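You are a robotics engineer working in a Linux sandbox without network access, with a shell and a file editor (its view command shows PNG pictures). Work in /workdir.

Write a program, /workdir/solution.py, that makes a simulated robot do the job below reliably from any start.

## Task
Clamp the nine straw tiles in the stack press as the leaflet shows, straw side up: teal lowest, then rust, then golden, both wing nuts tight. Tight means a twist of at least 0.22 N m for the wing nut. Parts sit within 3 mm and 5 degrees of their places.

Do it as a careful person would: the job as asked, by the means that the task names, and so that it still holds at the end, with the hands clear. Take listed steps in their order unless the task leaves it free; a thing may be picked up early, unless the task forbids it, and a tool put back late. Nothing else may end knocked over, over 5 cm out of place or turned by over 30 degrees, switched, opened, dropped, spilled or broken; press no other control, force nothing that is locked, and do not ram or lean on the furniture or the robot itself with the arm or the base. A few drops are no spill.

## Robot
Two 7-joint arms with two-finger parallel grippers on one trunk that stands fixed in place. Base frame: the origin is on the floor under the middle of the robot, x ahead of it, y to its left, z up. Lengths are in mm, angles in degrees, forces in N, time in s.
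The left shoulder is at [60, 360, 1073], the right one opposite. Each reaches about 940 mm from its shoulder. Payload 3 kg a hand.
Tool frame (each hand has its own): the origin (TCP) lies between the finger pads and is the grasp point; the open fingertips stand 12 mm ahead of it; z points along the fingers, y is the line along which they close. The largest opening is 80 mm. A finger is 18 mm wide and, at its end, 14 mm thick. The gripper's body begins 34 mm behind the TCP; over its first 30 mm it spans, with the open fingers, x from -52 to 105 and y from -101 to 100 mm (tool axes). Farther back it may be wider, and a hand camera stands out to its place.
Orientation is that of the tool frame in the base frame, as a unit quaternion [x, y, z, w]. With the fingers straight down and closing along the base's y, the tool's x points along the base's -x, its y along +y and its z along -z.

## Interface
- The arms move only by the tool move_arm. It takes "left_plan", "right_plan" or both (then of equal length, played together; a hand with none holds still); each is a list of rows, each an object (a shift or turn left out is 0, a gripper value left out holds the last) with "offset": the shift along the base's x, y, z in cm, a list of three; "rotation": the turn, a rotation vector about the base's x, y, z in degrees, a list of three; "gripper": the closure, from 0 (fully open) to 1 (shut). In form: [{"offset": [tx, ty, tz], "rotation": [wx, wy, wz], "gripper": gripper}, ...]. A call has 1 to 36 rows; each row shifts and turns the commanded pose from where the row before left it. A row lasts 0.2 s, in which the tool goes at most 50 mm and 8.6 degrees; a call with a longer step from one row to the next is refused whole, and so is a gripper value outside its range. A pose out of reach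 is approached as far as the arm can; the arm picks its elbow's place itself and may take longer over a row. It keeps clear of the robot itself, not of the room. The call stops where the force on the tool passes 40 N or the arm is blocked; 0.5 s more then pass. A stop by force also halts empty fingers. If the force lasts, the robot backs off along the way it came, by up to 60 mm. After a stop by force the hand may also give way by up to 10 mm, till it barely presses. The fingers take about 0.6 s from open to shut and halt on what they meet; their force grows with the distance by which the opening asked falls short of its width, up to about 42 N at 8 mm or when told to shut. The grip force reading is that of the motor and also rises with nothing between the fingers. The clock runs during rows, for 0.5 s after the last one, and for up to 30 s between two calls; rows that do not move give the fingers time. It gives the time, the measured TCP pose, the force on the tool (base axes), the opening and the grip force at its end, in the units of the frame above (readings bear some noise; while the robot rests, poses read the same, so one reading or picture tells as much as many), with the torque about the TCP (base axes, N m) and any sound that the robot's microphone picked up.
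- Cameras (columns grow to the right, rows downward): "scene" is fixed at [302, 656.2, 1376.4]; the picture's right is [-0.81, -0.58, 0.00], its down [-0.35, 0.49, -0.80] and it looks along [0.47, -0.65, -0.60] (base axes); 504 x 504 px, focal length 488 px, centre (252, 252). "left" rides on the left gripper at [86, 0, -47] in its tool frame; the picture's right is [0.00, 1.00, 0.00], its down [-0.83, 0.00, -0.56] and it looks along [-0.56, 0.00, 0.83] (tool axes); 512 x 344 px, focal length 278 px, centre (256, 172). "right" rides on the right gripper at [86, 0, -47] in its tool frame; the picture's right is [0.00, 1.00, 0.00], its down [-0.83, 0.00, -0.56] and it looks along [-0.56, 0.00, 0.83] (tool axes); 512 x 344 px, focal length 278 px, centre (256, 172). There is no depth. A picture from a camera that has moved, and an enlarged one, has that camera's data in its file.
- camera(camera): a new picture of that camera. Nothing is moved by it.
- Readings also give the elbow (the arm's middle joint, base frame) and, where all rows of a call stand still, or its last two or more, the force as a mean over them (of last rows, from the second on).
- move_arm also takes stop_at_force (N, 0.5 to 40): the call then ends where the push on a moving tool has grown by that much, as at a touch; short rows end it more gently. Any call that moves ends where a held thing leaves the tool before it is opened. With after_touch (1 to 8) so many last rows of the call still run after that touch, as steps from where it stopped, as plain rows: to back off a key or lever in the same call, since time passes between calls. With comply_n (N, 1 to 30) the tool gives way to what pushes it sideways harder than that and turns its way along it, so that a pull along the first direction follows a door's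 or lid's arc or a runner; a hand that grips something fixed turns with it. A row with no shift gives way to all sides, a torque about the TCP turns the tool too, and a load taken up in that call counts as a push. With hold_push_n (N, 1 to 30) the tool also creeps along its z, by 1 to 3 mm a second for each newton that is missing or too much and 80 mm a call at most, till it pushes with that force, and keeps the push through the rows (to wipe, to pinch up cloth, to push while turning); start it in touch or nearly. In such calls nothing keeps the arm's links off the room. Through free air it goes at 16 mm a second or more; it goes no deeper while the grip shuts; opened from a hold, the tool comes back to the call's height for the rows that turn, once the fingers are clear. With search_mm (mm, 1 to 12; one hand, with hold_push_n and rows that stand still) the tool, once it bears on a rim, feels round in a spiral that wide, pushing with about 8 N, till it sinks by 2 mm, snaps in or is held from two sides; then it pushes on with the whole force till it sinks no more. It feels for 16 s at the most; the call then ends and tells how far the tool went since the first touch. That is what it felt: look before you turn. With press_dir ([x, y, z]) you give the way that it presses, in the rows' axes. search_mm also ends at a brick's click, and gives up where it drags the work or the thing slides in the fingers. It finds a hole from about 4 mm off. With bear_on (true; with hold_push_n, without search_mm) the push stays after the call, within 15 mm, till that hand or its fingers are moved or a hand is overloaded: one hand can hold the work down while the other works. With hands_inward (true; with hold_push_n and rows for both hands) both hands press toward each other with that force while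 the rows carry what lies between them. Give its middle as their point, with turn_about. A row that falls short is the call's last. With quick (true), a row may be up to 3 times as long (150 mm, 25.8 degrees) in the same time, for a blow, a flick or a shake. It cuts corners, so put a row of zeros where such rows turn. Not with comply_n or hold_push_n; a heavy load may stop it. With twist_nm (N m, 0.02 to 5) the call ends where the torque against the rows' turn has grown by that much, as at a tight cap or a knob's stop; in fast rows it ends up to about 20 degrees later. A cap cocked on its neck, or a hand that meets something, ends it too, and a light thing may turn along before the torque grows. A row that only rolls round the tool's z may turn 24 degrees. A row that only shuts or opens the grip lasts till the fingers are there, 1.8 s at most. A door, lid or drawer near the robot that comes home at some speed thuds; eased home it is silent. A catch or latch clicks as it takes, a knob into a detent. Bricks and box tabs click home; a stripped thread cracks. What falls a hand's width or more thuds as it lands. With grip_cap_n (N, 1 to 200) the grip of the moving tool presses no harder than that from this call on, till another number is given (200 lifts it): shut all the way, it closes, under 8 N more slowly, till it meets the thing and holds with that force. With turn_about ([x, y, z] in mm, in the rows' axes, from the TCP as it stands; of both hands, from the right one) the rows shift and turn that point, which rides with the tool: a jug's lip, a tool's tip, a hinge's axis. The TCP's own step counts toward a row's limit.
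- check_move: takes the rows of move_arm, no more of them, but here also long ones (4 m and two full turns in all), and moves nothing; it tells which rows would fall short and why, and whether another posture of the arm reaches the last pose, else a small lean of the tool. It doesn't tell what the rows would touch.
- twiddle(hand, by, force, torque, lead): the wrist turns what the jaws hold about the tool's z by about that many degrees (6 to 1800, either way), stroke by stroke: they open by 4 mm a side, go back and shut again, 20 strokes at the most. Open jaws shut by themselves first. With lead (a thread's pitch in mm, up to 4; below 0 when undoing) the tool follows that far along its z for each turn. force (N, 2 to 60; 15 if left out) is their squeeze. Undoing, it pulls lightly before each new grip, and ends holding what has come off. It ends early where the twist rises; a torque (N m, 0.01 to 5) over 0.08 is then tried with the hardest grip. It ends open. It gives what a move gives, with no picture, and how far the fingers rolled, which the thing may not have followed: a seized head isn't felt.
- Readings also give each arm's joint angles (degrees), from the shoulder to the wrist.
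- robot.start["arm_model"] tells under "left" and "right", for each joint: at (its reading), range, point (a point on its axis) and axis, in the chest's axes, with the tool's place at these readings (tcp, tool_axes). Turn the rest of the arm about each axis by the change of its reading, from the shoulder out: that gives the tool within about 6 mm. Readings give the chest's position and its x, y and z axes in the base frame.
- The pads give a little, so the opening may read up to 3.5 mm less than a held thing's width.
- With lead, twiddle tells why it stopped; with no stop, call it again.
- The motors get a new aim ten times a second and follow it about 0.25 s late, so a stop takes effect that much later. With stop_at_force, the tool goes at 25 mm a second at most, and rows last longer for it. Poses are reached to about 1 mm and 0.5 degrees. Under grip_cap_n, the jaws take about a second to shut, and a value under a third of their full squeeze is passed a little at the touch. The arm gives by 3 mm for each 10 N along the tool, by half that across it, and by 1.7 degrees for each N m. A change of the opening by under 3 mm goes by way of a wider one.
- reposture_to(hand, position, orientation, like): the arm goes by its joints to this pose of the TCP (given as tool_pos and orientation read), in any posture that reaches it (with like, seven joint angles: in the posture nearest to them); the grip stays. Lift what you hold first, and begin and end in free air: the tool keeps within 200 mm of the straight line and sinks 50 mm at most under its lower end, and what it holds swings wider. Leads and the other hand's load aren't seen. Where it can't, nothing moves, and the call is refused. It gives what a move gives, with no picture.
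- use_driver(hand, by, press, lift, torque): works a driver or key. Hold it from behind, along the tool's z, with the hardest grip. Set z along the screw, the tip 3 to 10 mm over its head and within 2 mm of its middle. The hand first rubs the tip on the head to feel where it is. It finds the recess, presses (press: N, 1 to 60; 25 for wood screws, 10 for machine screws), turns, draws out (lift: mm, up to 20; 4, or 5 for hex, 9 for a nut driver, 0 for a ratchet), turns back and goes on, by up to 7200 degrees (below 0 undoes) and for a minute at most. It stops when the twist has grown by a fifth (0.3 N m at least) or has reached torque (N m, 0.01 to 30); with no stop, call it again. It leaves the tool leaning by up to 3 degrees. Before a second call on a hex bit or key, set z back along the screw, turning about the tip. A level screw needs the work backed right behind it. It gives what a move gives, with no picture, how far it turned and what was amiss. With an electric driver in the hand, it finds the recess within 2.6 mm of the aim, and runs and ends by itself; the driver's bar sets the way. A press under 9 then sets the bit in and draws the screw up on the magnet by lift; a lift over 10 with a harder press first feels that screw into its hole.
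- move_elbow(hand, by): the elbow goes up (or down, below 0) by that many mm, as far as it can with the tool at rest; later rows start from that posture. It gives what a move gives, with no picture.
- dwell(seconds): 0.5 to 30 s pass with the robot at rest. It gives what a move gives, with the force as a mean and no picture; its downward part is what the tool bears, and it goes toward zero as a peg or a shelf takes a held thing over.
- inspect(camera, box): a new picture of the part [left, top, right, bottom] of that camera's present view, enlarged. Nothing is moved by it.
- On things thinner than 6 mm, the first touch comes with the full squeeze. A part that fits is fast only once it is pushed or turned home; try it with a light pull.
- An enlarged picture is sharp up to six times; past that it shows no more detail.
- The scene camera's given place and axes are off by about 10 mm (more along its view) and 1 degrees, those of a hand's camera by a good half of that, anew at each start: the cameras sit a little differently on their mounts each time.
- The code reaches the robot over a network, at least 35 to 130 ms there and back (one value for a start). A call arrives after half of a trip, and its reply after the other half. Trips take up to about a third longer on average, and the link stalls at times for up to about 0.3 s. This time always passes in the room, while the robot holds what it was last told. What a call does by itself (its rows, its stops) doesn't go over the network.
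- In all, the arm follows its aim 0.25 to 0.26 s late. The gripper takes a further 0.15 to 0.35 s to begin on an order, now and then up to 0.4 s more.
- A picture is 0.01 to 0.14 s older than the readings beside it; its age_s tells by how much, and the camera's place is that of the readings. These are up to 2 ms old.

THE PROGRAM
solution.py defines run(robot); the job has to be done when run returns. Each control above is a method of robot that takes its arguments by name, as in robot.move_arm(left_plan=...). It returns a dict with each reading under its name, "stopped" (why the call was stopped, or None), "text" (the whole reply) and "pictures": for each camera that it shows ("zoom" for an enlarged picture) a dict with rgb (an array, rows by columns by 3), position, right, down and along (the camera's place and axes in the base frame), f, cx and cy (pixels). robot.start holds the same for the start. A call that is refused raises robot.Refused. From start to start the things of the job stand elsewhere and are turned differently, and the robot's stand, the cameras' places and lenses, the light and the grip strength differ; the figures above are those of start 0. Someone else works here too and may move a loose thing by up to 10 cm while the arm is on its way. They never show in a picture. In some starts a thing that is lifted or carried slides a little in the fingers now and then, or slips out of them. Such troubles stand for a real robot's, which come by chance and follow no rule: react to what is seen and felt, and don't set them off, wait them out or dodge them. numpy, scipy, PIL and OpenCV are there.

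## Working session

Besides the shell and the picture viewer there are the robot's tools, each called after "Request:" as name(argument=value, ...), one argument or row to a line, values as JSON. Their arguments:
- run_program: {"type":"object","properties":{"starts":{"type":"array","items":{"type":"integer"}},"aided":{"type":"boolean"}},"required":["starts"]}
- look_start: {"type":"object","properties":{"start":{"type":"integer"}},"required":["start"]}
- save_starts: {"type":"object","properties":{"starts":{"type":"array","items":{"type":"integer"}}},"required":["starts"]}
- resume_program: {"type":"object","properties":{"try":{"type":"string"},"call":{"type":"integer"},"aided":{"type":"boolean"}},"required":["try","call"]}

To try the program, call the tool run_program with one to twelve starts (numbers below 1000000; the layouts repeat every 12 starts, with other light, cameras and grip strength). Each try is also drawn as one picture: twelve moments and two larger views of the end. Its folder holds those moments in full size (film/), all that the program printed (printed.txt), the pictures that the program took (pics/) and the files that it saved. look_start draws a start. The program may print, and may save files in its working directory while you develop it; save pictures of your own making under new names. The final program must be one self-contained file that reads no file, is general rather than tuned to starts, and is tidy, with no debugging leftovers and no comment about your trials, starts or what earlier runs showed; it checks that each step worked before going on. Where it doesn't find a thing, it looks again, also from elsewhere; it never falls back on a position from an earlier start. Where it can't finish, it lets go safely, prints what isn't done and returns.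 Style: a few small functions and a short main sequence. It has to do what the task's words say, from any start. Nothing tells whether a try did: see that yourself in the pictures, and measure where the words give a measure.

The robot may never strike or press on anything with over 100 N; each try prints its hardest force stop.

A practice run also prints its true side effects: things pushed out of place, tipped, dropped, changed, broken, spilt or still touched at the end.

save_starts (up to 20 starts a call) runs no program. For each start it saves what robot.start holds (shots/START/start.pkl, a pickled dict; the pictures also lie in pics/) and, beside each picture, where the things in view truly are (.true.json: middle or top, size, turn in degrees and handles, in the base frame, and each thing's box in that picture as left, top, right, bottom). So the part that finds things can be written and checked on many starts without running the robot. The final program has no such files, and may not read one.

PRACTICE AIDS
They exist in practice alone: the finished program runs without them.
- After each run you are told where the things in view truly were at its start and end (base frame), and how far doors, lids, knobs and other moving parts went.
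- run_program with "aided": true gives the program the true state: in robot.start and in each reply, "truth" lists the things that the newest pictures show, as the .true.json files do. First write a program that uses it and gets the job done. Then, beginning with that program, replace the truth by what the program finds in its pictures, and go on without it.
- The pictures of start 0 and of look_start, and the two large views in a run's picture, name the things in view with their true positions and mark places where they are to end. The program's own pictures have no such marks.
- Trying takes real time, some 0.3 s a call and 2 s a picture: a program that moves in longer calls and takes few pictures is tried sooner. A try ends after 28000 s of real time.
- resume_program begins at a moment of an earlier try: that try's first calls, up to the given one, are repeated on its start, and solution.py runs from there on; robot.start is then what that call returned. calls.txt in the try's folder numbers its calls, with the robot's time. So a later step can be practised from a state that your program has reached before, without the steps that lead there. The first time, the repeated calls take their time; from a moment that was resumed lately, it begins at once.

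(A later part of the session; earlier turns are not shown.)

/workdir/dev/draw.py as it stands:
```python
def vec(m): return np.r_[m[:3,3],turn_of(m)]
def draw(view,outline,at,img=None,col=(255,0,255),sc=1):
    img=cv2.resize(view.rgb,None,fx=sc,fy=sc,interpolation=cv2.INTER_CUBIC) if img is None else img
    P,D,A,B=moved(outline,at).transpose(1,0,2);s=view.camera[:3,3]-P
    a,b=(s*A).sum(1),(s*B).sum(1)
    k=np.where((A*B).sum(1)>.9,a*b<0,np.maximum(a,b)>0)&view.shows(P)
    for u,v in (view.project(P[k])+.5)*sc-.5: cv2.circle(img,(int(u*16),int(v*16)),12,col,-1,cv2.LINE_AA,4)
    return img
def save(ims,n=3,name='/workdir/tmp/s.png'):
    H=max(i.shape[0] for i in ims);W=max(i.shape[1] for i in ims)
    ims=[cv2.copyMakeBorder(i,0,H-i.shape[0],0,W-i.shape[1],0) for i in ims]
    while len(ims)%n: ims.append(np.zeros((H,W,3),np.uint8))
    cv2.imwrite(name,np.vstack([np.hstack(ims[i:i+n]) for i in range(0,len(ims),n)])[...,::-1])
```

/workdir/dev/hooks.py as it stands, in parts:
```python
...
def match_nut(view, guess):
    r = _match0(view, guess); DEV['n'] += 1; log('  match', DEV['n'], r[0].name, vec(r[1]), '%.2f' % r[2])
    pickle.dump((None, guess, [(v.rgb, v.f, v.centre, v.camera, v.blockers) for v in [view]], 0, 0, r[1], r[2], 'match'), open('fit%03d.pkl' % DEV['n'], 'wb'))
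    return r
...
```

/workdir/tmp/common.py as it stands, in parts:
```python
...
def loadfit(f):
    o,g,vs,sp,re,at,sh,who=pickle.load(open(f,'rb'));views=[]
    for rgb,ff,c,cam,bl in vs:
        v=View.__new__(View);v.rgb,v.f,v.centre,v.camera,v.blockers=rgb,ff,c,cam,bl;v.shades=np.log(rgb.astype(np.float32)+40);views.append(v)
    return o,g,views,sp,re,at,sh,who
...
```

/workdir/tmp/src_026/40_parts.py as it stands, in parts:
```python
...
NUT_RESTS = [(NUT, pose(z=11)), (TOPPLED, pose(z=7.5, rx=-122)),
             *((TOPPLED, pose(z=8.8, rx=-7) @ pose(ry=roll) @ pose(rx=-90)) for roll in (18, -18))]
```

Request:
run_program(
  starts=[56,57,58,59,60,61,62,63,64,111,207,212],
)

```text
start 56: the program ran to its end; ended at 1848 s after 956 calls; force stops 0; side effects: none; picture: runs/029_start56/film.png
truly, at the start (base frame, mm): iron press base middle [776.0, -37.0, 795.0], turned -101.0 degrees; teal straw tile middle [738.0, -313.0, 745.0], turned -90.0 degrees; teal straw tile middle [610.0, -206.0, 745.0], turned -92.0 degrees; teal straw tile middle [927.0, -352.0, 745.0], turned -47.0 degrees; beaded caul middle [615.0, 319.0, 747.0], turned -82.0 degrees; rust straw tile middle [587.0, -401.0, 745.0], turned -93.0 degrees; rust straw tile middle [752.0, -220.0, 745.0], turned -93.0 degrees; rust straw tile middle [909.0, -232.0, 745.0], turned -68.0 degrees; beaded caul middle [722.0, 335.0, 747.0], turned -95.0 degrees; golden straw tile middle [831.0, -228.0, 745.0], turned -76.0 degrees; golden straw tile middle [621.0, -326.0, 745.0], turned -76.0 degrees; golden straw tile middle [795.0, -427.0, 745.0], turned -56.0 degrees; dark pressure bar middle [843.0, 263.0, 749.0], turned -90.0 degrees; thick washer middle [690.0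, 144.0, 744.0], turned -64.0 degrees; thick washer middle [650.0, -63.0, 744.0], turned -106.0 degrees; wing nut middle [620.0, 24.0, 751.0], turned -106.0 degrees
truly, at the end (base frame, mm): iron press base middle [775.0, -37.0, 795.0], turned -101.0 degrees; teal straw tile middle [787.0, 22.0, 767.0], turned -102.0 degrees; teal straw tile middle [775.0, -36.0, 767.0], turned -101.0 degrees; beaded caul middle [774.0, -37.0, 779.0], turned -101.0 degrees; rust straw tile middle [775.0, -36.0, 788.0], turned -101.0 degrees; rust straw tile middle [787.0, 22.0, 789.0], turned -101.0 degrees; rust straw tile middle [762.0, -96.0, 788.0], turned 169.0 degrees; beaded caul middle [775.0, -37.0, 801.0], turned -101.0 degrees; golden straw tile middle [763.0, -95.0, 810.0], turned -102.0 degrees; golden straw tile middle [776.0, -36.0, 810.0], turned -11.0 degrees; golden straw tile middle [788.0, 22.0, 810.0], turned 79.0 degrees; dark pressure bar middle [775.0, -38.0, 824.0], turned -101.0 degrees; thick washer middle [797.0, 70.0, 837.0], turned -75.0 degrees; thick washer middle [753.0, -145.0, 837.0], turned -65.0 degrees; wing nut middle [796.0, 71.0, 852.0], turned -139.0 degrees; wing nut middle [753.0, -145.0, 852.0], turned -18.0 degrees
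The nine tiles are in the press, and both wing nuts are tight.

start 57: the program ran to its end; ended at 2030 s after 1069 calls; force stops 0; side effects: none; picture: runs/029_start57/film.png
truly, at the start (base frame, mm): iron press base middle [776.0, -17.0, 795.0], turned -97.0 degrees; teal straw tile middle [763.0, -311.0, 745.0], turned -93.0 degrees; teal straw tile middle [611.0, -185.0, 745.0], turned -70.0 degrees; teal straw tile middle [909.0, -321.0, 745.0], turned -63.0 degrees; beaded caul middle [674.0, 269.0, 747.0], turned -91.0 degrees; rust straw tile middle [617.0, -406.0, 745.0], turned -125.0 degrees; rust straw tile middle [732.0, -214.0, 745.0], turned -115.0 degrees; rust straw tile middle [834.0, -320.0, 745.0], turned -90.0 degrees; beaded caul middle [752.0, 320.0, 747.0], turned -90.0 degrees; golden straw tile middle [891.0, -185.0, 745.0], turned -118.0 degrees; golden straw tile middle [677.0, -311.0, 745.0], turned -90.0 degrees; golden straw tile middle [798.0, -427.0, 745.0], turned -58.0 degrees; dark pressure bar middle [855.0, 325.0, 749.0], turned -102.0 degrees; thick washer middle [601.0, 43.0, 744.0], turned -58.0 degrees; thick washer middle [657.0, 81.0, 744.0], turned -116.0 degrees; wing nut middle [649.0, -28.0, 751.0], turned -110.0 degrees
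truly, at the end (base frame, mm): iron press base middle [776.0, -17.0, 795.0], turned -97.0 degrees; teal straw tile middle [769.0, -77.0, 767.0], turned -7.0 degrees; teal straw tile middle [776.0, -17.0, 767.0], turned -7.0 degrees; teal straw tile middle [784.0, 43.0, 767.0], turned -7.0 degrees; beaded caul middle [777.0, -17.0, 779.0], turned 83.0 degrees; rust straw tile middle [777.0, -17.0, 788.0], turned -7.0 degrees; rust straw tile middle [785.0, 43.0, 788.0], turned -7.0 degrees; beaded caul middle [776.0, -16.0, 801.0], turned -97.0 degrees; golden straw tile middle [777.0, -17.0, 810.0], turned -97.0 degrees; golden straw tile middle [784.0, 43.0, 810.0], turned 83.0 degrees; dark pressure bar middle [777.0, -16.0, 824.0], turned 83.0 degrees; thick washer middle [790.0, 92.0, 837.0], turned -45.0 degrees; thick washer middle [763.0, -126.0, 837.0], turned -107.0 degrees; wing nut middle [762.0, -126.0, 852.0], turned 8.0 degrees; wing nut middle [790.0, 92.0, 852.0], turned 30.0 degrees
 476.0 TROUBLE the rust tile is not where it was
The nine tiles are in the press, and both wing nuts are tight.

start 58: the program ran to its end; ended at 1912 s after 910 calls; force stops 0; side effects: none; picture: runs/029_start58/film.png
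truly, at the start (base frame, mm): iron press base middle [769.0, 14.0, 795.0], turned -87.0 degrees; teal straw tile middle [767.0, -310.0, 745.0], turned -92.0 degrees; teal straw tile middle [665.0, -166.0, 745.0], turned -93.0 degrees; teal straw tile middle [908.0, -370.0, 745.0], turned -122.0 degrees; beaded caul middle [601.0, 268.0, 747.0], turned -94.0 degrees; rust straw tile middle [633.0, -388.0, 745.0], turned -100.0 degrees; rust straw tile middle [737.0, -173.0, 745.0], turned -86.0 degrees; rust straw tile middle [833.0, -302.0, 745.0], turned -87.0 degrees; beaded caul middle [719.0, 312.0, 747.0], turned -98.0 degrees; golden straw tile middle [851.0, -196.0, 745.0], turned -91.0 degrees; golden straw tile middle [595.0, -223.0, 745.0], turned -97.0 degrees; golden straw tile middle [722.0, -384.0, 745.0], turned -64.0 degrees; dark pressure bar middle [835.0, 318.0, 749.0], turned -91.0 degrees; thick washer middle [662.0, 95.0, 744.0], turned -117.0 degrees; thick washer middle [632.0, 33.0, 744.0], turned -93.0 degrees; wing nut middle [654.0, -51.0, 751.0], turned -89.0 degrees
truly, at the end (base frame, mm): iron press base middle [769.0, 15.0, 795.0], turned -87.0 degrees; teal straw tile middle [766.0, 75.0, 767.0], turned 3.0 degrees; teal straw tile middle [770.0, 15.0, 767.0], turned -87.0 degrees; teal straw tile middle [773.0, -45.0, 767.0], turned -177.0 degrees; beaded caul middle [770.0, 15.0, 779.0], turned -87.0 degrees; rust straw tile middle [774.0, -44.0, 788.0], turned -87.0 degrees; rust straw tile middle [769.0, 15.0, 788.0], turned -177.0 degrees; beaded caul middle [770.0, 14.0, 800.0], turned -87.0 degrees; golden straw tile middle [774.0, -45.0, 810.0], turned 3.0 degrees; golden straw tile middle [769.0, 15.0, 810.0],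 turned -87.0 degrees; dark pressure bar middle [770.0, 14.0, 824.0], turned -87.0 degrees; thick washer middle [764.0, 124.0, 837.0], turned -146.0 degrees; thick washer middle [776.0, -95.0, 837.0], turned -50.0 degrees; wing nut middle [775.0, -95.0, 852.0], turned 16.0 degrees; wing nut middle [763.0, 124.0, 852.0], turned -153.0 degrees
The nine tiles are in the press, and both wing nuts are tight.

start 59: the program ran to its end; ended at 1814 s after 929 calls; force stops 0; side effects: none; picture: runs/029_start59/film.png
truly, at the start (base frame, mm): iron press base middle [769.0, 4.0, 795.0], turned -82.0 degrees; teal straw tile middle [761.0, -324.0, 745.0], turned -89.0 degrees; teal straw tile middle [665.0, -232.0, 745.0], turned -115.0 degrees; teal straw tile middle [910.0, -281.0, 745.0], turned -83.0 degrees; beaded caul middle [609.0, 313.0, 747.0], turned -88.0 degrees; rust straw tile middle [644.0, -420.0, 745.0], turned -76.0 degrees; rust straw tile middle [750.0, -239.0, 745.0], turned -63.0 degrees; rust straw tile middle [923.0, -199.0, 745.0], turned -54.0 degrees; beaded caul middle [740.0, 327.0, 747.0], turned -83.0 degrees; golden straw tile middle [834.0, -228.0, 745.0], turned -105.0 degrees; golden straw tile middle [624.0, -335.0, 745.0], turned -85.0 degrees; golden straw tile middle [838.0, -427.0, 745.0], turned -69.0 degrees; dark pressure bar middle [831.0, 345.0, 749.0], turned -88.0 degrees; thick washer middle [670.0, 122.0, 744.0], turned -71.0 degrees; thick washer middle [631.0, -52.0, 744.0], turned -98.0 degrees; wing nut middle [621.0, 2.0, 751.0], turned -91.0 degrees
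truly, at the end (base frame, mm): iron press base middle [769.0, 4.0, 795.0], turned -82.0 degrees; teal straw tile middle [769.0, 5.0, 767.0], turned 8.0 degrees; teal straw tile middle [778.0, -54.0, 767.0], turned -82.0 degrees; teal straw tile middle [760.0, 64.0, 767.0], turned 8.0 degrees; beaded caul middle [768.0, 5.0, 801.0], turned -82.0 degrees; rust straw tile middle [769.0, 5.0, 788.0], turned 98.0 degrees; rust straw tile middle [760.0, 64.0, 789.0], turned 8.0 degrees; rust straw tile middle [778.0, -53.0, 788.0], turned 8.0 degrees; beaded caul middle [769.0, 5.0, 779.0], turned -82.0 degrees; golden straw tile middle [768.0, 4.0, 810.0], turned -82.0 degrees; dark pressure bar middle [770.0, 4.0, 824.0], turned -82.0 degrees; thick washer middle [784.0, -105.0, 837.0], turned 1.0 degrees; thick washer middle [753.0, 113.0, 837.0], turned -30.0 degrees; wing nut middle [753.0, 113.0, 852.0], turned -101.0 degrees; wing nut middle [784.0, -105.0, 852.0], turned 66.0 degrees; crank wheel middle [670.0, 560.0, 760.0], turned -90.0 degrees
The nine tiles are in the press, and both wing nuts are tight.

start 60: the program ran to its end; ended at 1983 s after 981 calls; force stops 0; side effects: none; picture: runs/029_start60/film.png
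truly, at the start (base frame, mm): iron press base middle [776.0, -7.0, 795.0], turned -92.0 degrees; teal straw tile middle [756.0, -310.0, 745.0], turned -94.0 degrees; teal straw tile middle [618.0, -102.0, 745.0], turned -59.0 degrees; teal straw tile middle [880.0, -401.0, 745.0], turned -113.0 degrees; beaded caul middle [589.0, 236.0, 747.0], turned -92.0 degrees; rust straw tile middle [663.0, -387.0, 745.0], turned -67.0 degrees; rust straw tile middle [662.0, -228.0, 745.0], turned -114.0 degrees; rust straw tile middle [875.0, -321.0, 745.0], turned -51.0 degrees; beaded caul middle [731.0, 318.0, 747.0], turned -97.0 degrees; golden straw tile middle [846.0, -239.0, 745.0], turned -94.0 degrees; golden straw tile middle [748.0, -222.0, 745.0], turned -117.0 degrees; golden straw tile middle [749.0, -404.0, 745.0], turned -103.0 degrees; dark pressure bar middle [833.0, 302.0, 749.0], turned -91.0 degrees; thick washer middle [609.0, 70.0, 744.0], turned -81.0 degrees; thick washer middle [654.0, 54.0, 744.0], turned -91.0 degrees; wing nut middle [627.0, 3.0, 751.0], turned -104.0 degrees
truly, at the end (base frame, mm): iron press base middle [776.0, -7.0, 795.0], turned -92.0 degrees; teal straw tile middle [778.0, 54.0, 767.0], turned -2.0 degrees; teal straw tile middle [776.0, -6.0, 767.0], turned -2.0 degrees; teal straw tile middle [774.0, -66.0, 767.0], turned 178.0 degrees; beaded caul middle [776.0, -6.0, 779.0], turned -92.0 degrees; rust straw tile middle [778.0, 54.0, 789.0], turned 88.0 degrees; rust straw tile middle [776.0, -7.0, 788.0], turned 178.0 degrees; beaded caul middle [777.0, -6.0, 800.0], turned -92.0 degrees; golden straw tile middle [777.0, -6.0, 810.0], turned -92.0 degrees; dark pressure bar middle [777.0, -7.0, 824.0], turned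 -92.0 degrees; thick washer middle [780.0, 103.0, 837.0], turned -85.0 degrees; thick washer middle [772.0, -117.0, 837.0], turned -62.0 degrees; wing nut middle [780.0, 103.0, 852.0], turned -154.0 degrees; wing nut middle [772.0, -117.0, 852.0], turned -70.0 degrees; crank wheel middle [670.0, 560.0, 760.0], turned -90.0 degrees
 589.4 TROUBLE the golden tile is not where it was
 675.1 TROUBLE the golden tile has slipped out
The nine tiles are in the press, and both wing nuts are tight.

start 61: the program ran to its end; ended at 1835 s after 891 calls; force stops 0; side effects: none; picture: runs/029_start61/film.png
truly, at the start (base frame, mm): iron press base middle [773.0, -2.0, 795.0], turned -83.0 degrees; teal straw tile middle [761.0, -302.0, 745.0], turned -77.0 degrees; teal straw tile middle [618.0, -214.0, 745.0], turned -95.0 degrees; teal straw tile middle [900.0, -414.0, 745.0], turned -87.0 degrees; beaded caul middle [651.0, 263.0, 747.0], turned -86.0 degrees; rust straw tile middle [654.0, -428.0, 745.0], turned -87.0 degrees; rust straw tile middle [712.0, -196.0, 745.0], turned -94.0 degrees; rust straw tile middle [836.0, -323.0, 745.0], turned -87.0 degrees; beaded caul middle [747.0, 292.0, 747.0], turned -83.0 degrees; golden straw tile middle [791.0, -204.0, 745.0], turned -78.0 degrees; golden straw tile middle [634.0, -316.0, 745.0], turned -112.0 degrees; golden straw tile middle [755.0, -401.0, 745.0], turned -93.0 degrees; dark pressure bar middle [895.0, 285.0, 749.0], turned -76.0 degrees; thick washer middle [593.0, 59.0, 744.0], turned -97.0 degrees; thick washer middle [676.0, -45.0, 744.0], turned -84.0 degrees; wing nut middle [629.0, -16.0, 751.0], turned -79.0 degrees
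truly, at the end (base frame, mm): iron press base middle [773.0, -2.0, 795.0], turned -83.0 degrees; teal straw tile middle [765.0, 58.0, 767.0], turned 7.0 degrees; teal straw tile middle [772.0, -3.0, 767.0], turned 7.0 degrees; teal straw tile middle [780.0, -62.0, 767.0], turned -173.0 degrees; beaded caul middle [773.0, -3.0, 801.0], turned -83.0 degrees; rust straw tile middle [779.0, -63.0, 788.0], turned -83.0 degrees; rust straw tile middle [772.0, -3.0, 789.0], turned -173.0 degrees; rust straw tile middle [765.0, 57.0, 789.0], turned 7.0 degrees; beaded caul middle [772.0, -2.0, 779.0], turned -83.0 degrees; golden straw tile middle [780.0, -63.0, 810.0], turned -83.0 degrees; golden straw tile middle [772.0, -4.0, 810.0], turned -83.0 degrees; dark pressure bar middle [773.0, -2.0, 824.0], turned -83.0 degrees; thick washer middle [760.0, 107.0, 837.0], turned -89.0 degrees; wing nut middle [759.0, 107.0, 852.0], turned -147.0 degrees; crank wheel middle [670.0, 560.0, 760.0], turned -90.0 degrees
The nine tiles are in the press, and both wing nuts are tight.

start 62: the program ran to its end; ended at 1993 s after 1083 calls; force stops 0; side effects: none; picture: runs/029_start62/film.png
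truly, at the start (base frame, mm): iron press base middle [770.0, -12.0, 795.0], turned -98.0 degrees; teal straw tile middle [747.0, -290.0, 745.0], turned -95.0 degrees; teal straw tile middle [649.0, -174.0, 745.0], turned -117.0 degrees; teal straw tile middle [929.0, -351.0, 745.0], turned -104.0 degrees; beaded caul middle [619.0, 318.0, 747.0], turned -92.0 degrees; rust straw tile middle [594.0, -359.0, 745.0], turned -104.0 degrees; rust straw tile middle [741.0, -203.0, 745.0], turned -85.0 degrees; rust straw tile middle [823.0, -316.0, 745.0], turned -121.0 degrees; beaded caul middle [727.0, 310.0, 747.0], turned -100.0 degrees; golden straw tile middle [856.0, -211.0, 745.0], turned -98.0 degrees; golden straw tile middle [608.0, -267.0, 745.0], turned -125.0 degrees; golden straw tile middle [859.0, -424.0, 745.0], turned -97.0 degrees; dark pressure bar middle [837.0, 332.0, 749.0], turned -96.0 degrees; thick washer middle [642.0, 141.0, 744.0], turned -123.0 degrees; thick washer middle [677.0, 82.0, 744.0], turned -100.0 degrees; wing nut middle [631.0, -11.0, 751.0], turned -108.0 degrees
truly, at the end (base frame, mm): iron press base middle [770.0, -12.0, 795.0], turned -98.0 degrees; teal straw tile middle [770.0, -12.0, 767.0], turned -8.0 degrees; teal straw tile middle [779.0, 48.0, 767.0], turned -98.0 degrees; teal straw tile middle [761.0, -71.0, 767.0], turned 172.0 degrees; beaded caul middle [770.0, -12.0, 779.0], turned -98.0 degrees; rust straw tile middle [761.0, -72.0, 788.0], turned -98.0 degrees; rust straw tile middle [779.0, 47.0, 788.0], turned -98.0 degrees; rust straw tile middle [771.0, -12.0, 788.0], turned -98.0 degrees; beaded caul middle [771.0, -11.0, 800.0], turned -98.0 degrees; golden straw tile middle [763.0, -70.0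, 810.0], turned -8.0 degrees; golden straw tile middle [771.0, -12.0, 810.0], turned -98.0 degrees; golden straw tile middle [778.0, 47.0, 810.0], turned -8.0 degrees; dark pressure bar middle [771.0, -11.0, 824.0], turned 82.0 degrees; thick washer middle [786.0, 97.0, 837.0], turned -140.0 degrees; thick washer middle [755.0, -120.0, 837.0], turned -60.0 degrees; wing nut middle [755.0, -121.0, 852.0], turned 8.0 degrees
 356.1 TROUBLE the caul has slipped out
The nine tiles are in the press, and both wing nuts are tight.

start 63: the program ran to its end; ended at 2015 s after 1053 calls; force stops 0; side effects: none; picture: runs/029_start63/film.png
truly, at the start (base frame, mm): iron press base middle [778.0, -39.0, 795.0], turned -100.0 degrees; teal straw tile middle [736.0, -310.0, 745.0], turned -87.0 degrees; teal straw tile middle [625.0, -233.0, 745.0], turned -78.0 degrees; teal straw tile middle [885.0, -395.0, 745.0], turned -102.0 degrees; beaded caul middle [625.0, 301.0, 747.0], turned -74.0 degrees; rust straw tile middle [593.0, -388.0, 745.0], turned -74.0 degrees; rust straw tile middle [737.0, -231.0, 745.0], turned -115.0 degrees; rust straw tile middle [883.0, -298.0, 745.0], turned -64.0 degrees; beaded caul middle [736.0, 273.0, 747.0], turned -91.0 degrees; golden straw tile middle [834.0, -225.0, 745.0], turned -96.0 degrees; golden straw tile middle [664.0, -314.0, 745.0], turned -88.0 degrees; golden straw tile middle [741.0, -434.0, 745.0], turned -70.0 degrees; dark pressure bar middle [866.0, 321.0, 749.0], turned -96.0 degrees; thick washer middle [615.0, 115.0, 744.0], turned -91.0 degrees; thick washer middle [629.0, 67.0, 744.0], turned -89.0 degrees; wing nut middle [665.0, -23.0, 751.0], turned -75.0 degrees
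truly, at the end (base frame, mm): iron press base middle [776.0, -39.0, 795.0], turned -100.0 degrees; teal straw tile middle [766.0, -98.0, 767.0], turned -9.0 degrees; teal straw tile middle [776.0, -38.0, 767.0], turned -100.0 degrees; teal straw tile middle [786.0, 21.0, 767.0], turned -10.0 degrees; beaded caul middle [776.0, -38.0, 779.0], turned -99.0 degrees; rust straw tile middle [766.0, -98.0, 788.0], turned -9.0 degrees; rust straw tile middle [777.0, -39.0, 788.0], turned -99.0 degrees; rust straw tile middle [785.0, 21.0, 788.0], turned -9.0 degrees; beaded caul middle [777.0, -39.0, 800.0], turned -100.0 degrees; golden straw tile middle [767.0, -98.0, 810.0], turned -100.0 degrees; dark pressure bar middle [777.0, -39.0, 824.0], turned 80.0 degrees; thick washer middle [795.0, 70.0, 837.0], turned -93.0 degrees; thick washer middle [758.0, -146.0, 837.0], turned -129.0 degrees; wing nut middle [758.0, -147.0, 852.0], turned 7.0 degrees; wing nut middle [794.0, 70.0, 852.0], turned -130.0 degrees; crank wheel middle [670.0, 560.0, 760.0], turned -90.0 degrees
The nine tiles are in the press, and both wing nuts are tight.

start 64: the program ran to its end; ended at 2170 s after 1060 calls; force stops 0; side effects: none; picture: runs/029_start64/film.png
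truly, at the start (base frame, mm): iron press base middle [794.0, -28.0, 795.0], turned -73.0 degrees; teal straw tile middle [738.0, -324.0, 745.0], turned -86.0 degrees; teal straw tile middle [614.0, -174.0, 745.0], turned -111.0 degrees; teal straw tile middle [832.0, -387.0, 745.0], turned -99.0 degrees; beaded caul middle [639.0, 324.0, 747.0], turned -83.0 degrees; rust straw tile middle [589.0, -288.0, 745.0], turned -83.0 degrees; rust straw tile middle [757.0, -224.0, 745.0], turned -75.0 degrees; rust straw tile middle [817.0, -313.0, 745.0], turned -67.0 degrees; beaded caul middle [783.0, 299.0, 747.0], turned -116.0 degrees; golden straw tile middle [869.0, -216.0, 745.0], turned -107.0 degrees; golden straw tile middle [681.0, -255.0, 745.0], turned -98.0 degrees; golden straw tile middle [762.0, -413.0, 745.0], turned -92.0 degrees; dark pressure bar middle [939.0, 297.0, 749.0], turned -76.0 degrees; thick washer middle [659.0, 89.0, 744.0], turned -80.0 degrees; thick washer middle [619.0, 0.0, 744.0], turned -124.0 degrees; wing nut middle [679.0, -40.0, 751.0], turned -81.0 degrees
truly, at the end (base frame, mm): iron press base middle [792.0, -30.0, 795.0], turned -75.0 degrees; teal straw tile middle [776.0, 28.0, 767.0], turned 15.0 degrees; teal straw tile middle [791.0, -29.0, 767.0], turned -75.0 degrees; beaded caul middle [791.0, -30.0, 779.0], turned -75.0 degrees; rust straw tile middle [775.0, 28.0, 789.0], turned 15.0 degrees; rust straw tile middle [791.0, -30.0, 788.0], turned -75.0 degrees; beaded caul middle [791.0, -30.0, 800.0], turned -75.0 degrees; golden straw tile middle [792.0, -31.0, 810.0], turned -165.0 degrees; golden straw tile middle [776.0, 27.0, 810.0], turned 15.0 degrees; dark pressure bar middle [792.0, -29.0,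 824.0], turned -75.0 degrees; thick washer middle [820.0, -135.0, 837.0], turned -67.0 degrees; thick washer middle [764.0, 76.0, 837.0], turned -109.0 degrees; wing nut middle [820.0, -136.0, 852.0], turned -25.0 degrees; wing nut middle [763.0, 77.0, 852.0], turned -158.0 degrees
 603.5 TROUBLE the golden tile is not where it was
The nine tiles are in the press, and both wing nuts are tight.

start 111: the program ran to its end; ended at 1581 s after 582 calls; force stops 0; side effects: none; picture: runs/029_start111/film.png
truly, at the start (base frame, mm): iron press base middle [778.0, -40.0, 795.0], turned -100.0 degrees; teal straw tile middle [735.0, -310.0, 745.0], turned -87.0 degrees; teal straw tile middle [624.0, -233.0, 745.0], turned -78.0 degrees; teal straw tile middle [884.0, -395.0, 745.0], turned -102.0 degrees; beaded caul middle [625.0, 301.0, 747.0], turned -74.0 degrees; rust straw tile middle [593.0, -389.0, 745.0], turned -74.0 degrees; rust straw tile middle [737.0, -231.0, 745.0], turned -115.0 degrees; rust straw tile middle [883.0, -299.0, 745.0], turned -64.0 degrees; beaded caul middle [736.0, 273.0, 747.0], turned -92.0 degrees; golden straw tile middle [834.0, -225.0, 745.0], turned -96.0 degrees; golden straw tile middle [663.0, -315.0, 745.0], turned -88.0 degrees; golden straw tile middle [741.0, -434.0, 745.0], turned -70.0 degrees; dark pressure bar middle [866.0, 321.0, 749.0], turned -96.0 degrees; thick washer middle [615.0, 115.0, 744.0], turned -91.0 degrees; thick washer middle [629.0, 67.0, 744.0], turned -89.0 degrees; wing nut middle [665.0, -23.0, 751.0], turned -75.0 degrees
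truly, at the end (base frame, mm): iron press base middle [778.0, -40.0, 795.0], turned -100.0 degrees; teal straw tile middle [735.0, -310.0, 745.0], turned -87.0 degrees; teal straw tile middle [624.0, -233.0, 745.0], turned -78.0 degrees; teal straw tile middle [884.0, -395.0, 745.0], turned -102.0 degrees; beaded caul middle [777.0, -40.0, 772.0], turned -100.0 degrees; rust straw tile middle [593.0, -389.0, 745.0], turned -74.0 degrees; rust straw tile middle [737.0, -231.0, 745.0], turned -115.0 degrees; rust straw tile middle [883.0, -299.0, 745.0], turned -64.0 degrees; beaded caul middle [778.0, -40.0, 786.0], turned -100.0 degrees; golden straw tile middle [834.0, -225.0, 745.0], turned -96.0 degrees; golden straw tile middle [663.0, -315.0, 745.0], turned -88.0 degrees; golden straw tile middle [741.0, -434.0, 745.0], turned -70.0 degrees; dark pressure bar middle [777.0, -39.0, 802.0], turned 80.0 degrees; thick washer middle [615.0, 115.0, 744.0], turned -91.0 degrees; thick washer middle [629.0, 67.0, 744.0], turned -89.0 degrees; wing nut middle [932.0, 22.0, 751.0], turned 82.0 degrees
 145.8 TROUBLE the caul has slipped out
 478.1 GOT IT 0
 558.0 TROUBLE the left hand did not get where it should (stopped in row 12 (left hand): the held thing left the tool; the commanded pose is now the measured one)
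 758.9 GOT IT 1
 878.0 GOT IT 2
 962.1 TROUBLE the left hand did not get where it should (stopped in row 16 (left hand): the held thing left the tool; the commanded pose is now the measured one)
1156.0 GOT IT 3
1377.5 GOT IT 4
1557.7 GOT IT 5

start 207: the program ran to its end; ended at 1801 s after 633 calls; force stops 0; side effects: none; picture: runs/029_start207/film.png
truly, at the start (base frame, mm): iron press base middle [778.0, -39.0, 795.0], turned -100.0 degrees; teal straw tile middle [736.0, -310.0, 745.0], turned -87.0 degrees; teal straw tile middle [625.0, -233.0, 745.0], turned -78.0 degrees; teal straw tile middle [885.0, -395.0, 745.0], turned -102.0 degrees; beaded caul middle [625.0, 301.0, 747.0], turned -74.0 degrees; rust straw tile middle [593.0, -388.0, 745.0], turned -74.0 degrees; rust straw tile middle [737.0, -231.0, 745.0], turned -115.0 degrees; rust straw tile middle [883.0, -298.0, 745.0], turned -64.0 degrees; beaded caul middle [736.0, 273.0, 747.0], turned -91.0 degrees; golden straw tile middle [834.0, -225.0, 745.0], turned -96.0 degrees; golden straw tile middle [664.0, -314.0, 745.0], turned -88.0 degrees; golden straw tile middle [741.0, -434.0, 745.0], turned -70.0 degrees; dark pressure bar middle [866.0, 321.0, 749.0], turned -96.0 degrees; thick washer middle [615.0, 115.0, 744.0], turned -91.0 degrees; thick washer middle [629.0, 67.0, 744.0], turned -89.0 degrees; wing nut middle [665.0, -23.0, 751.0], turned -75.0 degrees
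truly, at the end (base frame, mm): iron press base middle [778.0, -39.0, 795.0], turned -100.0 degrees; teal straw tile middle [601.0, -115.0, 745.0], turned 169.0 degrees; teal straw tile middle [600.0, -210.0, 745.0], turned 170.0 degrees; beaded caul middle [600.0, 302.0, 747.0], turned -100.0 degrees; rust straw tile middle [568.0, -164.0, 750.0], turned -82.0 degrees; rust straw tile middle [689.0, 60.0, 745.0], turned -101.0 degrees; beaded caul middle [736.0, 273.0, 747.0], turned -91.0 degrees; golden straw tile middle [834.0, -225.0, 745.0], turned -96.0 degrees; dark pressure bar middle [866.0, 321.0, 749.0], turned -96.0 degrees; thick washer middle [615.0, 115.0, 744.0], turned -91.0 degrees; thick washer middle [629.0, 67.0, 744.0], turned -89.0 degrees; wing nut middle [664.0, -22.0, 751.0], turned -77.0 degrees; wing nut middle [621.0, -46.0, 751.0], turned -92.0 degrees; stack press leaflet middle [1069.0, 30.0, 873.0], turned -76.0 degrees; crank wheel middle [670.0, 560.0, 760.0], turned -90.0 degrees
 376.2 TROUBLE the right hand did not get where it should (stopped in row 15 (right hand): the held thing left the tool; the commanded pose is now the measured one)
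 603.8 CLEARED teal tile flip
 806.2 CLEARED rust tile base
 899.6 CLEARED golden tile tile
 940.4 TROUBLE the right hand did not get where it should (stopped in row 10 (right hand): the held thing left the tool; the commanded pose is now the measured one)
1534.7 CLEARED teal tile edge
1722.6 CLEARED caul plank
OVERTIME

start 212: the program ran to its end; ended at 1779 s after 650 calls; force stops 0; side effects: none; picture: runs/029_start212/film.png
truly, at the start (base frame, mm): iron press base middle [776.0, -37.0, 795.0], turned -101.0 degrees; teal straw tile middle [738.0, -313.0, 745.0], turned -90.0 degrees; teal straw tile middle [610.0, -206.0, 745.0], turned -92.0 degrees; teal straw tile middle [927.0, -352.0, 745.0], turned -47.0 degrees; beaded caul middle [615.0, 319.0, 747.0], turned -82.0 degrees; rust straw tile middle [587.0, -401.0, 745.0], turned -93.0 degrees; rust straw tile middle [752.0, -220.0, 745.0], turned -93.0 degrees; rust straw tile middle [909.0, -232.0, 745.0], turned -68.0 degrees; beaded caul middle [722.0, 335.0, 747.0], turned -95.0 degrees; golden straw tile middle [831.0, -228.0, 745.0], turned -76.0 degrees; golden straw tile middle [621.0, -326.0, 745.0], turned -76.0 degrees; golden straw tile middle [795.0, -427.0, 745.0], turned -56.0 degrees; dark pressure bar middle [843.0, 263.0, 749.0], turned -90.0 degrees; thick washer middle [690.0, 144.0, 744.0], turned -64.0 degrees; thick washer middle [650.0, -63.0, 744.0], turned -106.0 degrees; wing nut middle [620.0, 24.0, 751.0], turned -106.0 degrees
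truly, at the end (base frame, mm): iron press base middle [774.0, -37.0, 795.0], turned -102.0 degrees; teal straw tile middle [738.0, -313.0, 745.0], turned -90.0 degrees; teal straw tile middle [601.0, 120.0, 745.0], turned -12.0 degrees; teal straw tile middle [927.0, -352.0, 745.0], turned -47.0 degrees; beaded caul middle [600.0, 330.0, 747.0], turned -102.0 degrees; rust straw tile middle [683.0, -227.0, 745.0], turned 121.0 degrees; rust straw tile middle [754.0, -220.0, 745.0], turned -92.0 degrees; rust straw tile middle [909.0, -232.0, 745.0], turned -68.0 degrees; beaded caul middle [722.0, 335.0, 747.0], turned -95.0 degrees; golden straw tile middle [831.0, -228.0, 745.0], turned -76.0 degrees; golden straw tile middle [771.0, -194.0, 762.0], turned -76.0 degrees; golden straw tile middle [600.0, -151.0, 745.0], turned -12.0 degrees; dark pressure bar middle [843.0, 263.0, 749.0], turned -90.0 degrees; thick washer middle [690.0, 144.0, 744.0], turned -64.0 degrees; thick washer middle [650.0, -63.0, 744.0], turned -105.0 degrees; wing nut middle [620.0, 24.0, 751.0], turned -106.0 degrees
 446.8 CLEARED teal tile flip
 665.7 CLEARED rust tile base
 803.8 MISSING golden tile tile
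1076.4 CLEARED teal tile edge
1256.3 CLEARED caul plank
1346.5 CLEARED rust tile tile
1778.8 MISSING golden tile flip
```

```bash
cd /workdir; rm -rf tmp/src_029; cp -r src tmp/src_029; grep -E "FALLEN|dropped|put right|carry|TROUBLE|turn over|MISSING|CLEARED|drag" runs/029_start212/dev.txt | cut -c1-130 | sed -n 8,40p; ls runs/029_start212/fallen*; cat tmp/common.py | head -40; ls tmp/*.py | tr '\n' ' '
```

```text
 470.0 carry rust tile right 4 [ 586.9 -401.2  754.7   87.    -0.     0. ] 
 488.1 dropped rust tile base [769.  -72.9]
 605.2 FALLEN? rust tile 12
 605.2 put right rust tile [766.8 -74.9 764.4   2.1  -5.4  85.6]
 640.8 carry rust tile right 20 [744.1 -73.6 781.5 172.8 -36.3   5.1] [744.2 -74.8 782.  172.1 -36.8   6.1]
 665.7 CLEARED rust tile base
 676.4 carry golden tile right 4 [ 621.1 -326.8  754.9   13.7    0.     0. ] 
 691.8 dropped golden tile tile [ 766.9 -193.2]
 803.8 FALLEN? golden tile 18
 803.8 MISSING golden tile tile
 832.0 carry teal tile right 4 [598.9 120.4 755.4  79.    0.    0. ] 
 846.6 dropped teal tile edge [715.6 -45.4]
 958.6 FALLEN? teal tile 22
 958.6 put right upturned tile [661.1 -40.3 745.2 -12.1  -0.1  -8.1]
 984.2 carry upturned tile right -42 [661.5 -36.3 759.9  82.  -12.4   0.1] [661.3 -37.1 760.4  81.8 -12.    1. ]
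 994.1 turn over
1076.4 CLEARED teal tile edge
1091.1 carry caul left 4 [606.2 377.7 754.3 -82.1   0.    0. ] 
1104.6 dropped caul plank [756.2 343.9]
1214.8 FALLEN? caul 28
1214.8 put right caul [766.3 349.5 750.4  11.8   9.4  91.6]
1235.3 carry caul left 26 [768.  400.8 767.6 -85.8   7.9  13.7] [768.2 401.1 766.9 -85.8   8.   13.5]
1256.3 CLEARED caul plank
1274.7 carry rust tile right 4 [ 628.8 -151.7  755.1   78.9   -0.     0. ] 
1287.0 dropped rust tile tile [ 717.2 -223.9]
1346.5 CLEARED rust tile tile
1402.8 FALLEN? golden tile 34
1433.7 carry golden tile right 6 [ 794.3 -427.1  755.7   34.1    0.     0. ] 
1443.5 turn over
1628.3 FALLEN? golden tile 38
1628.3 put right upturned tile [689.5  59.6 740.2  -0.6  -1.   77.8]
1660.8 carry upturned tile left -41 [690.   59.6 755.  -12.2   1.   -0.4] [689.2  59.5 755.7 -12.2   1.   -0.4]
1671.0 turn over
runs/029_start212/fallen006.pkl
runs/029_start212/fallen012.pkl
runs/029_start212/fallen018.pkl
runs/029_start212/fallen022.pkl
runs/029_start212/fallen028.pkl
runs/029_start212/fallen034.pkl
runs/029_start212/fallen038.pkl
runs/029_start212/fallen041.pkl
import glob,pickle,json,sys,time
for f in sorted(glob.glob('/workdir/src/[0-9]*.py')): exec(compile(open(f).read(),f,'exec'))
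np.set_printoptions(precision=2,suppress=True,linewidth=170)
def toolof(r,h):
    m=np.eye(4);m[:3,:3]=Rotation.from_quat(r[h+'_orientation']).as_matrix();m[:3,3]=r[h+'_tool_pos'];return m
def mkview(p,tool,width,err):
    v=View(p,[(tool,box+[[-2],[2]]) for box in fingers(width+2)]);v.camera=v.stated@err;return v
def load6(i,h,err=np.eye(4),pre='v'):
    return [mkview(p,toolof(r,h),r[h+'_width'],err) for t,hh,r,p in pickle.load(open(f'/workdir/runs/006_start{i}/log.pkl','rb')) if p is not None and hh==h and t.startswith(pre)]
def truth(i):
    T={}
    for c in ('scene','left','right'):
        for t in json.load(open(f'/workdir/shots/{i}/pics/000_{c}.true.json'))['things']: T[(t['name'],tuple(t['centre']))]=t
    for t in pickle.load(open(f'/workdir/runs/006_start{i}/truth.pkl','rb')): T[(t['name'],tuple(t['centre']))]=t
    return list(T.values())
exec(open('/workdir/dev/draw.py').read())
class FakeRobot:
    def __init__(s,i): s.start=pickle.load(open(f'/workdir/shots/{i}/start.pkl','rb'))
def loadfit(f):
    o,g,vs,sp,re,at,sh,who=pickle.load(open(f,'rb'));views=[]
    for rgb,ff,c,cam,bl in vs:
        v=View.__new__(View);v.rgb,v.f,v.centre,v.camera,v.blockers=rgb,ff,c,cam,bl;v.shades=np.log(rgb.astype(np.float32)+40);views.append(v)
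    return o,g,views,sp,re,at,sh,who
def load_bench(f):
    K={k.name:k for k in (BASE,TOPPLED,FLIPPED,*LOOSE)};T=lambda ts:[Thing(K[n],a) for n,a in ts];b=Bench()
    s,l,b.clutter,b.leaflet,hs=pickle.load(open(f,'rb'));b.stack,b.loose=T(s),T(l);return b
tmp/a1.py tmp/a10.py tmp/a2.py tmp/a3.py tmp/a4.py tmp/a5.py tmp/a6.py tmp/a7.py tmp/a8.py tmp/a9.py tmp/b1.py tmp/b2.py tmp/b3.py tmp/b4.py tmp/b5.py tmp/b6.py tmp/b7.py tmp/ba.py tmp/c1.py tmp/c2.py tmp/c3.py tmp/c4.py tmp/c5.py tmp/c6.py tmp/common.py tmp/e1.py tmp/e2.py tmp/e3.py tmp/ed.py tmp/f1.py tmp/fk.py tmp/ik.py tmp/ik2.py tmp/m1.py tmp/mont.py tmp/n1.py tmp/o1.py tmp/p1.py tmp/p2.py tmp/p3.py tmp/p4.py tmp/q1.py tmp/r1.py tmp/r2.py tmp/rl.py tmp/rl0.py tmp/rl2.py tmp/rl3.py tmp/rl4.py tmp/sheet.py tmp/solution_023.py tmp/t.py tmp/v1.py tmp/v2.py tmp/w1.py 
```

```bash
cd /workdir; grep -E "FALLEN|dropped|put right|carry|relay|TROUBLE|stand up|GOT|drag|take.shut_on|set_down.go" runs/029_start111/dev.txt | sed 's/ F \[.*el \[[^]]*\]//; s/  */ /g' | cut -c1-150 | sed -n 8,70p
```

```text
 325.0 drag pressure bar [866.1 320.1]
 332.6 l drag.set_width 4 [ 787.3 18.3 838.7 -100.3 -0.6 -1.6] w 3.9 
 337.0 l drag.go 18 [ 874.9 318.6 877.8 -182.7 -10.1 0.1] w 3.9 
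 338.8 l drag.go 6 [ 870.3 317.2 781.6 -183. -10. -0.1] w 3.9 
 340.0 l drag.go 3 [ 872.9 320. 779.6 -183. -9.9 -0.1] w 3.9 
 347.7 l drag.bear_down 35 {'hold_push_n': 8, 'press_dir': [0, 0, -1]} [ 847.6 322.1 771.5 -183. -10.4 -0.1] w 3.9 
 349.5 l drag.rise 6 [ 844.2 324. 811.9 -183. -10. -0.3] w 3.9 
 384.2 carry pressure bar left 22 [834.6 264.7 753.1 84. -0. 0. ] [ 788.2 17.7 807. -100.1 0. -2. ]
 393.5 l take.shut_on 4 [834.4 264.9 753.9 83.8 0.1 0.1] w 55.6 
 467.0 carry wing nut right 4 [621.9 -46.1 755.2 65.2 0. 0. ] 
 476.2 r take.shut_on 4 [621.8 -46.4 755.5 65. -0.1 0.2] w 15.8 
 478.1 GOT IT 0
 480.7 dropped 0
 527.5 put right toppled wing nut [592. -28.1 740. 0. -0. 47. ]
 542.3 carry toppled wing nut left 9 [588.7 -24.6 754.4 -45. 10. -0. ] [587.5 -23.9 754.4 -43. 10. -0. ]
 553.1 l take.shut_on 4 [588.5 -25.3 754.5 -44.9 9.7 0.1] w 39.5 
 555.0 stand up
 558.0 TROUBLE the left hand did not get where it should (stopped in row 12 (left hand): the held thing left the tool; the commanded pose is now the m
 611.4 put right toppled wing nut [585.7 -27.1 739.9 -0. -0. 15. ]
 623.8 carry toppled wing nut left 8 [586.5 -23.1 754.3 -73. 10. -0. ] [584.1 -21.2 754.3 -75. 10. -0. ]
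 634.7 l take.shut_on 4 [586.3 -23.6 753.6 -72.8 10. -0.1] w 39.8 
 636.5 stand up
 648.2 l set_down.go 18 [ 777.8 -8.5 879.1 -174. -85.2 4. ] w 39.8 
 649.6 l set_down.go 4 [ 779.5 -5.9 838.1 -170.7 -84.6 0.7] w 39.8 
 663.5 put right wing nut [783.8 -6.7 809.5 0. 0. -80.1]
 680.2 carry wing nut right 11 [782.1 -6. 830.5 -1.2 10. -0. ] [781.7 -7.1 828.9 9.9 10. 0. ]
 691.1 r take.shut_on 4 [782.1 -6.3 829.7 -1.1 9.6 0. ] w 40.7 
 696.9 r set_down.go 14 [ 595.3 -121. 849. -9.9 9.9 0.1] w 40.7 
 698.7 r set_down.go 6 [ 599.8 -119.9 770.5 -10.5 10.1 -0.4] w 40.7 
 699.9 r set_down.go 3 [ 597.5 -118.5 771.5 -9.9 10.2 0.2] w 40.7 
 748.2 carry wing nut left 4 [ 599.3 -120.2 755.4 -76.7 -0. -0. ] 
 757.1 l take.shut_on 4 [ 598.9 -120.1 755.1 -76.4 0.4 -0.2] w 16.0 
 758.9 GOT IT 1
 762.0 dropped 1
 814.7 relay wing nut right 113 [665.4 -23.7 758.3 14.7 0. -0. ] [630. -30. 758. -10.1 0. -0. ]
 824.0 r take.shut_on 4 [665.3 -24.4 757.9 14.6 0. -0.3] w 40.4 
 828.2 r set_down.go 9 [627.5 -29.3 790.9 -9.8 -0.2 0.2] w 40.4 
 829.5 r set_down.go 3 [630.1 -29.6 770.1 -10.3 0.2 -0.1] w 40.4 
 865.9 carry wing nut left 4 [630.7 -30.4 755.6 -77.4 0. -0. ] 
 876.2 l take.shut_on 4 [630.2 -30.3 755.9 -77.7 -0.1 0.1] w 15.9 
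 878.0 GOT IT 2
 881.2 dropped 2
 927.9 put right toppled wing nut [598.2 -14. 740. -0. -0. 49.9]
 941.2 carry toppled wing nut left 9 [594.2 -11.4 754.4 -38.1 10. -0. ] [593.5 -10.1 754.4 -40.1 10. -0. ]
 948.2 l take.shut_on 4 [594.3 -11.6 754. -38. 10. -0.2] w 39.0 
 950.0 stand up
 962.1 l set_down.go 18 [ 774.6 -7. 879.1 -171.5 -70.7 1.3] w 0.2 stopped in row 16 (left hand): the held thing left the tool; the commanded pose is n
 962.1 TROUBLE the left hand did not get where it should (stopped in row 16 (left hand): the held thing left the tool; the commanded pose is now the m
 999.9 put right toppled wing nut [ 636.5 -110.4 740. 0. -0. -75.1]
1006.3 carry toppled wing nut left 59 [ 636.2 -110.6 754. -43.1 0. -0. ] [ 636.5 -110.4 754. -45.1 0. -0. ]
1015.8 l take.shut_on 4 [ 636. -110.5 753.9 -42.8 -0. -0.1] w 16.8 
1021.7 l set_down.go 15 [600. 179.4 788.6 -70. 0.1 -0.1] w 16.8 
1023.0 l set_down.go 3 [598.8 180.7 767.6 -70. 0.1 -0.1] w 16.8 
1030.8 put right toppled wing nut [ 599.2 180.6 740. -0. -0. -100. ]
1038.2 put right toppled wing nut [604. 184.7 740. 0. 0. -82. ]
1044.4 carry toppled wing nut left 10 [ 609.7 185.3 754.4 -174. 10. -0. ] [ 610. 185.5 754.4 -172. 10. -0. ]
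1055.1 l take.shut_on 4 [ 609.2 184.9 753.9 -174.4 9.8 -0.2] w 40.3 
1056.9 stand up
1067.5 l set_down.go 18 [ 777.9 -9. 880.4 -170.5 -85. 0.3] w 40.3 
1069.0 l set_down.go 4 [ 777.7 -6.6 837.8 -169.5 -85. -0.6] w 40.3 
1084.2 put right wing nut [783.8 -6.7 809.5 0. 0. -80.1]
1100.7 carry wing nut right 11 [778.2 -7. 830. 9.2 10. -0. ] [781.7 -7.1 828.9 9.9 10. 0. ]
1113.3 r take.shut_on 4 [778.6 -7. 830.1 8.8 10.1 -0.3] w 40.9 
```

```bash
cd /workdir; cat > tmp/t1.py <<'E'
exec(open('/workdir/tmp/common.py').read())
import re
ALL=list(NUT_RESTS)
for d in sorted(glob.glob('/workdir/runs/02[2-9]_start*')):
    try: L=open(d+'/dev.txt').read().split('\n')
    except: continue
    for i,l in enumerate(L):
        if l.endswith('stand up'):
            m=[x for x in L[:i] if '  match' in x][-1]; n=int(m.split('match')[1].split()[0])
            w=[x for x in L[:i] if 'take.shut_on' in x or 'take.set_width' in x][-1]
            after=[x for x in L[i:i+14] if 'TROUBLE' in x or 'release' in x]
            o,g,views,*_=loadfit(d+'/fit%03d.pkl'%n); sc=[]
            for r in ALL[1:]:
                NUT_RESTS[:]=[r]; sc.append(round(match_nut(views[0],g)[2],2))
            print(d[-12:],l[:6],n,re.search(r'\[[^]]*\] w \S+',w).group(0),np.array(sc),'DROP' if after and 'TROUBLE' in after[0] else 'ok')
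E
python3 tmp/t1.py
```

```text
023_start104  403.4 25 [588.6  47.4 754.4 -41.7   9.7   0.1] w 39.7 [0.77 0.84 0.66] ok
023_start104  579.7 34 [605.  -11.1 753.9 159.2   9.9   0. ] w 39.7 [0.74 0.87 0.72] DROP
023_start104  761.5 42 [592.3 123.1 754.3 -75.7   9.6  -0. ] w 40.0 [0.77 0.9  0.74] DROP
024_start101  399.4 21 [586.6  19.7 753.7 -51.4  10.2  -0.1] w 39.1 [0.8  0.89 0.71] ok
024_start101  623.6 30 [607.6 -70.4 753.7 169.8   9.8   0. ] w 39.7 [0.75 0.88 0.72] ok
024_start101  803.9 38 [567.1 -42.2 754.1 -29.6   9.9   0. ] w 39.3 [0.75 0.67 0.92] ok
024_start101  968.4 46 [ 639.9  180.1  754.1 -108.4   10.     0.1] w 39.6 [0.77 0.72 0.91] ok
024_start101 1134.1 54 [562.9 170.5 753.7 -16.8  10.    0. ] w 39.7 [0.75 0.9  0.72] ok
024_start110  351.6 21 [563.6 -66.5 753.6 -31.8  10.1  -0. ] w 40.7 [0.94 0.83 0.81] ok
024_start110  462.4 27 [ 637.5   70.2  753.9 -149.6    9.6   -0. ] w 40.0 [0.76 0.9  0.71] ok
024_start110  606.0 35 [563.6 -68.8 753.7 -22.3   9.7  -0. ] w 39.4 [0.76 0.72 0.91] ok
024_start110  788.0 44 [587.5 210.  754.   -9.5  10.1  -0.1] w 40.6 [0.95 0.81 0.82] ok
024_start110  962.2 52 [ 597.4  224.8  754.1 -151.9    9.9    0. ] w 39.8 [0.77 0.73 0.92] DROP
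024_start110 1143.5 56 [ 607.5  -85.   753.7 -159.9   10.     0. ] w 40.7 [0.95 0.8  0.8 ] ok
024_start110 1275.6 62 [561.2  82.1 753.9 -21.3   9.9  -0.1] w 40.1 [0.77 0.91 0.74] ok
029_start111  555.0 42 [588.5 -25.3 754.5 -44.9   9.7   0.1] w 39.5 [0.77 0.91 0.73] DROP
029_start111  636.5 44 [586.3 -23.6 753.6 -72.8  10.   -0.1] w 39.8 [0.87 0.8  0.86] ok
029_start111  950.0 58 [594.3 -11.6 754.  -38.   10.   -0.2] w 39.0 [0.79 0.71 0.9 ] DROP
029_start111 1056.9 62 [ 609.2  184.9  753.9 -174.4    9.8   -0.2] w 40.3 [0.95 0.8  0.8 ] ok
029_start111 1261.3 71 [ 596.7 -119.2  753.6  -12.1    9.8    0.1] w 38.9 [0.77 0.89 0.7 ] ok
029_start111 1442.0 82 [564.2 202.2 754.3 -23.4   9.7  -0.2] w 39.0 [0.76 0.9  0.73] ok
```

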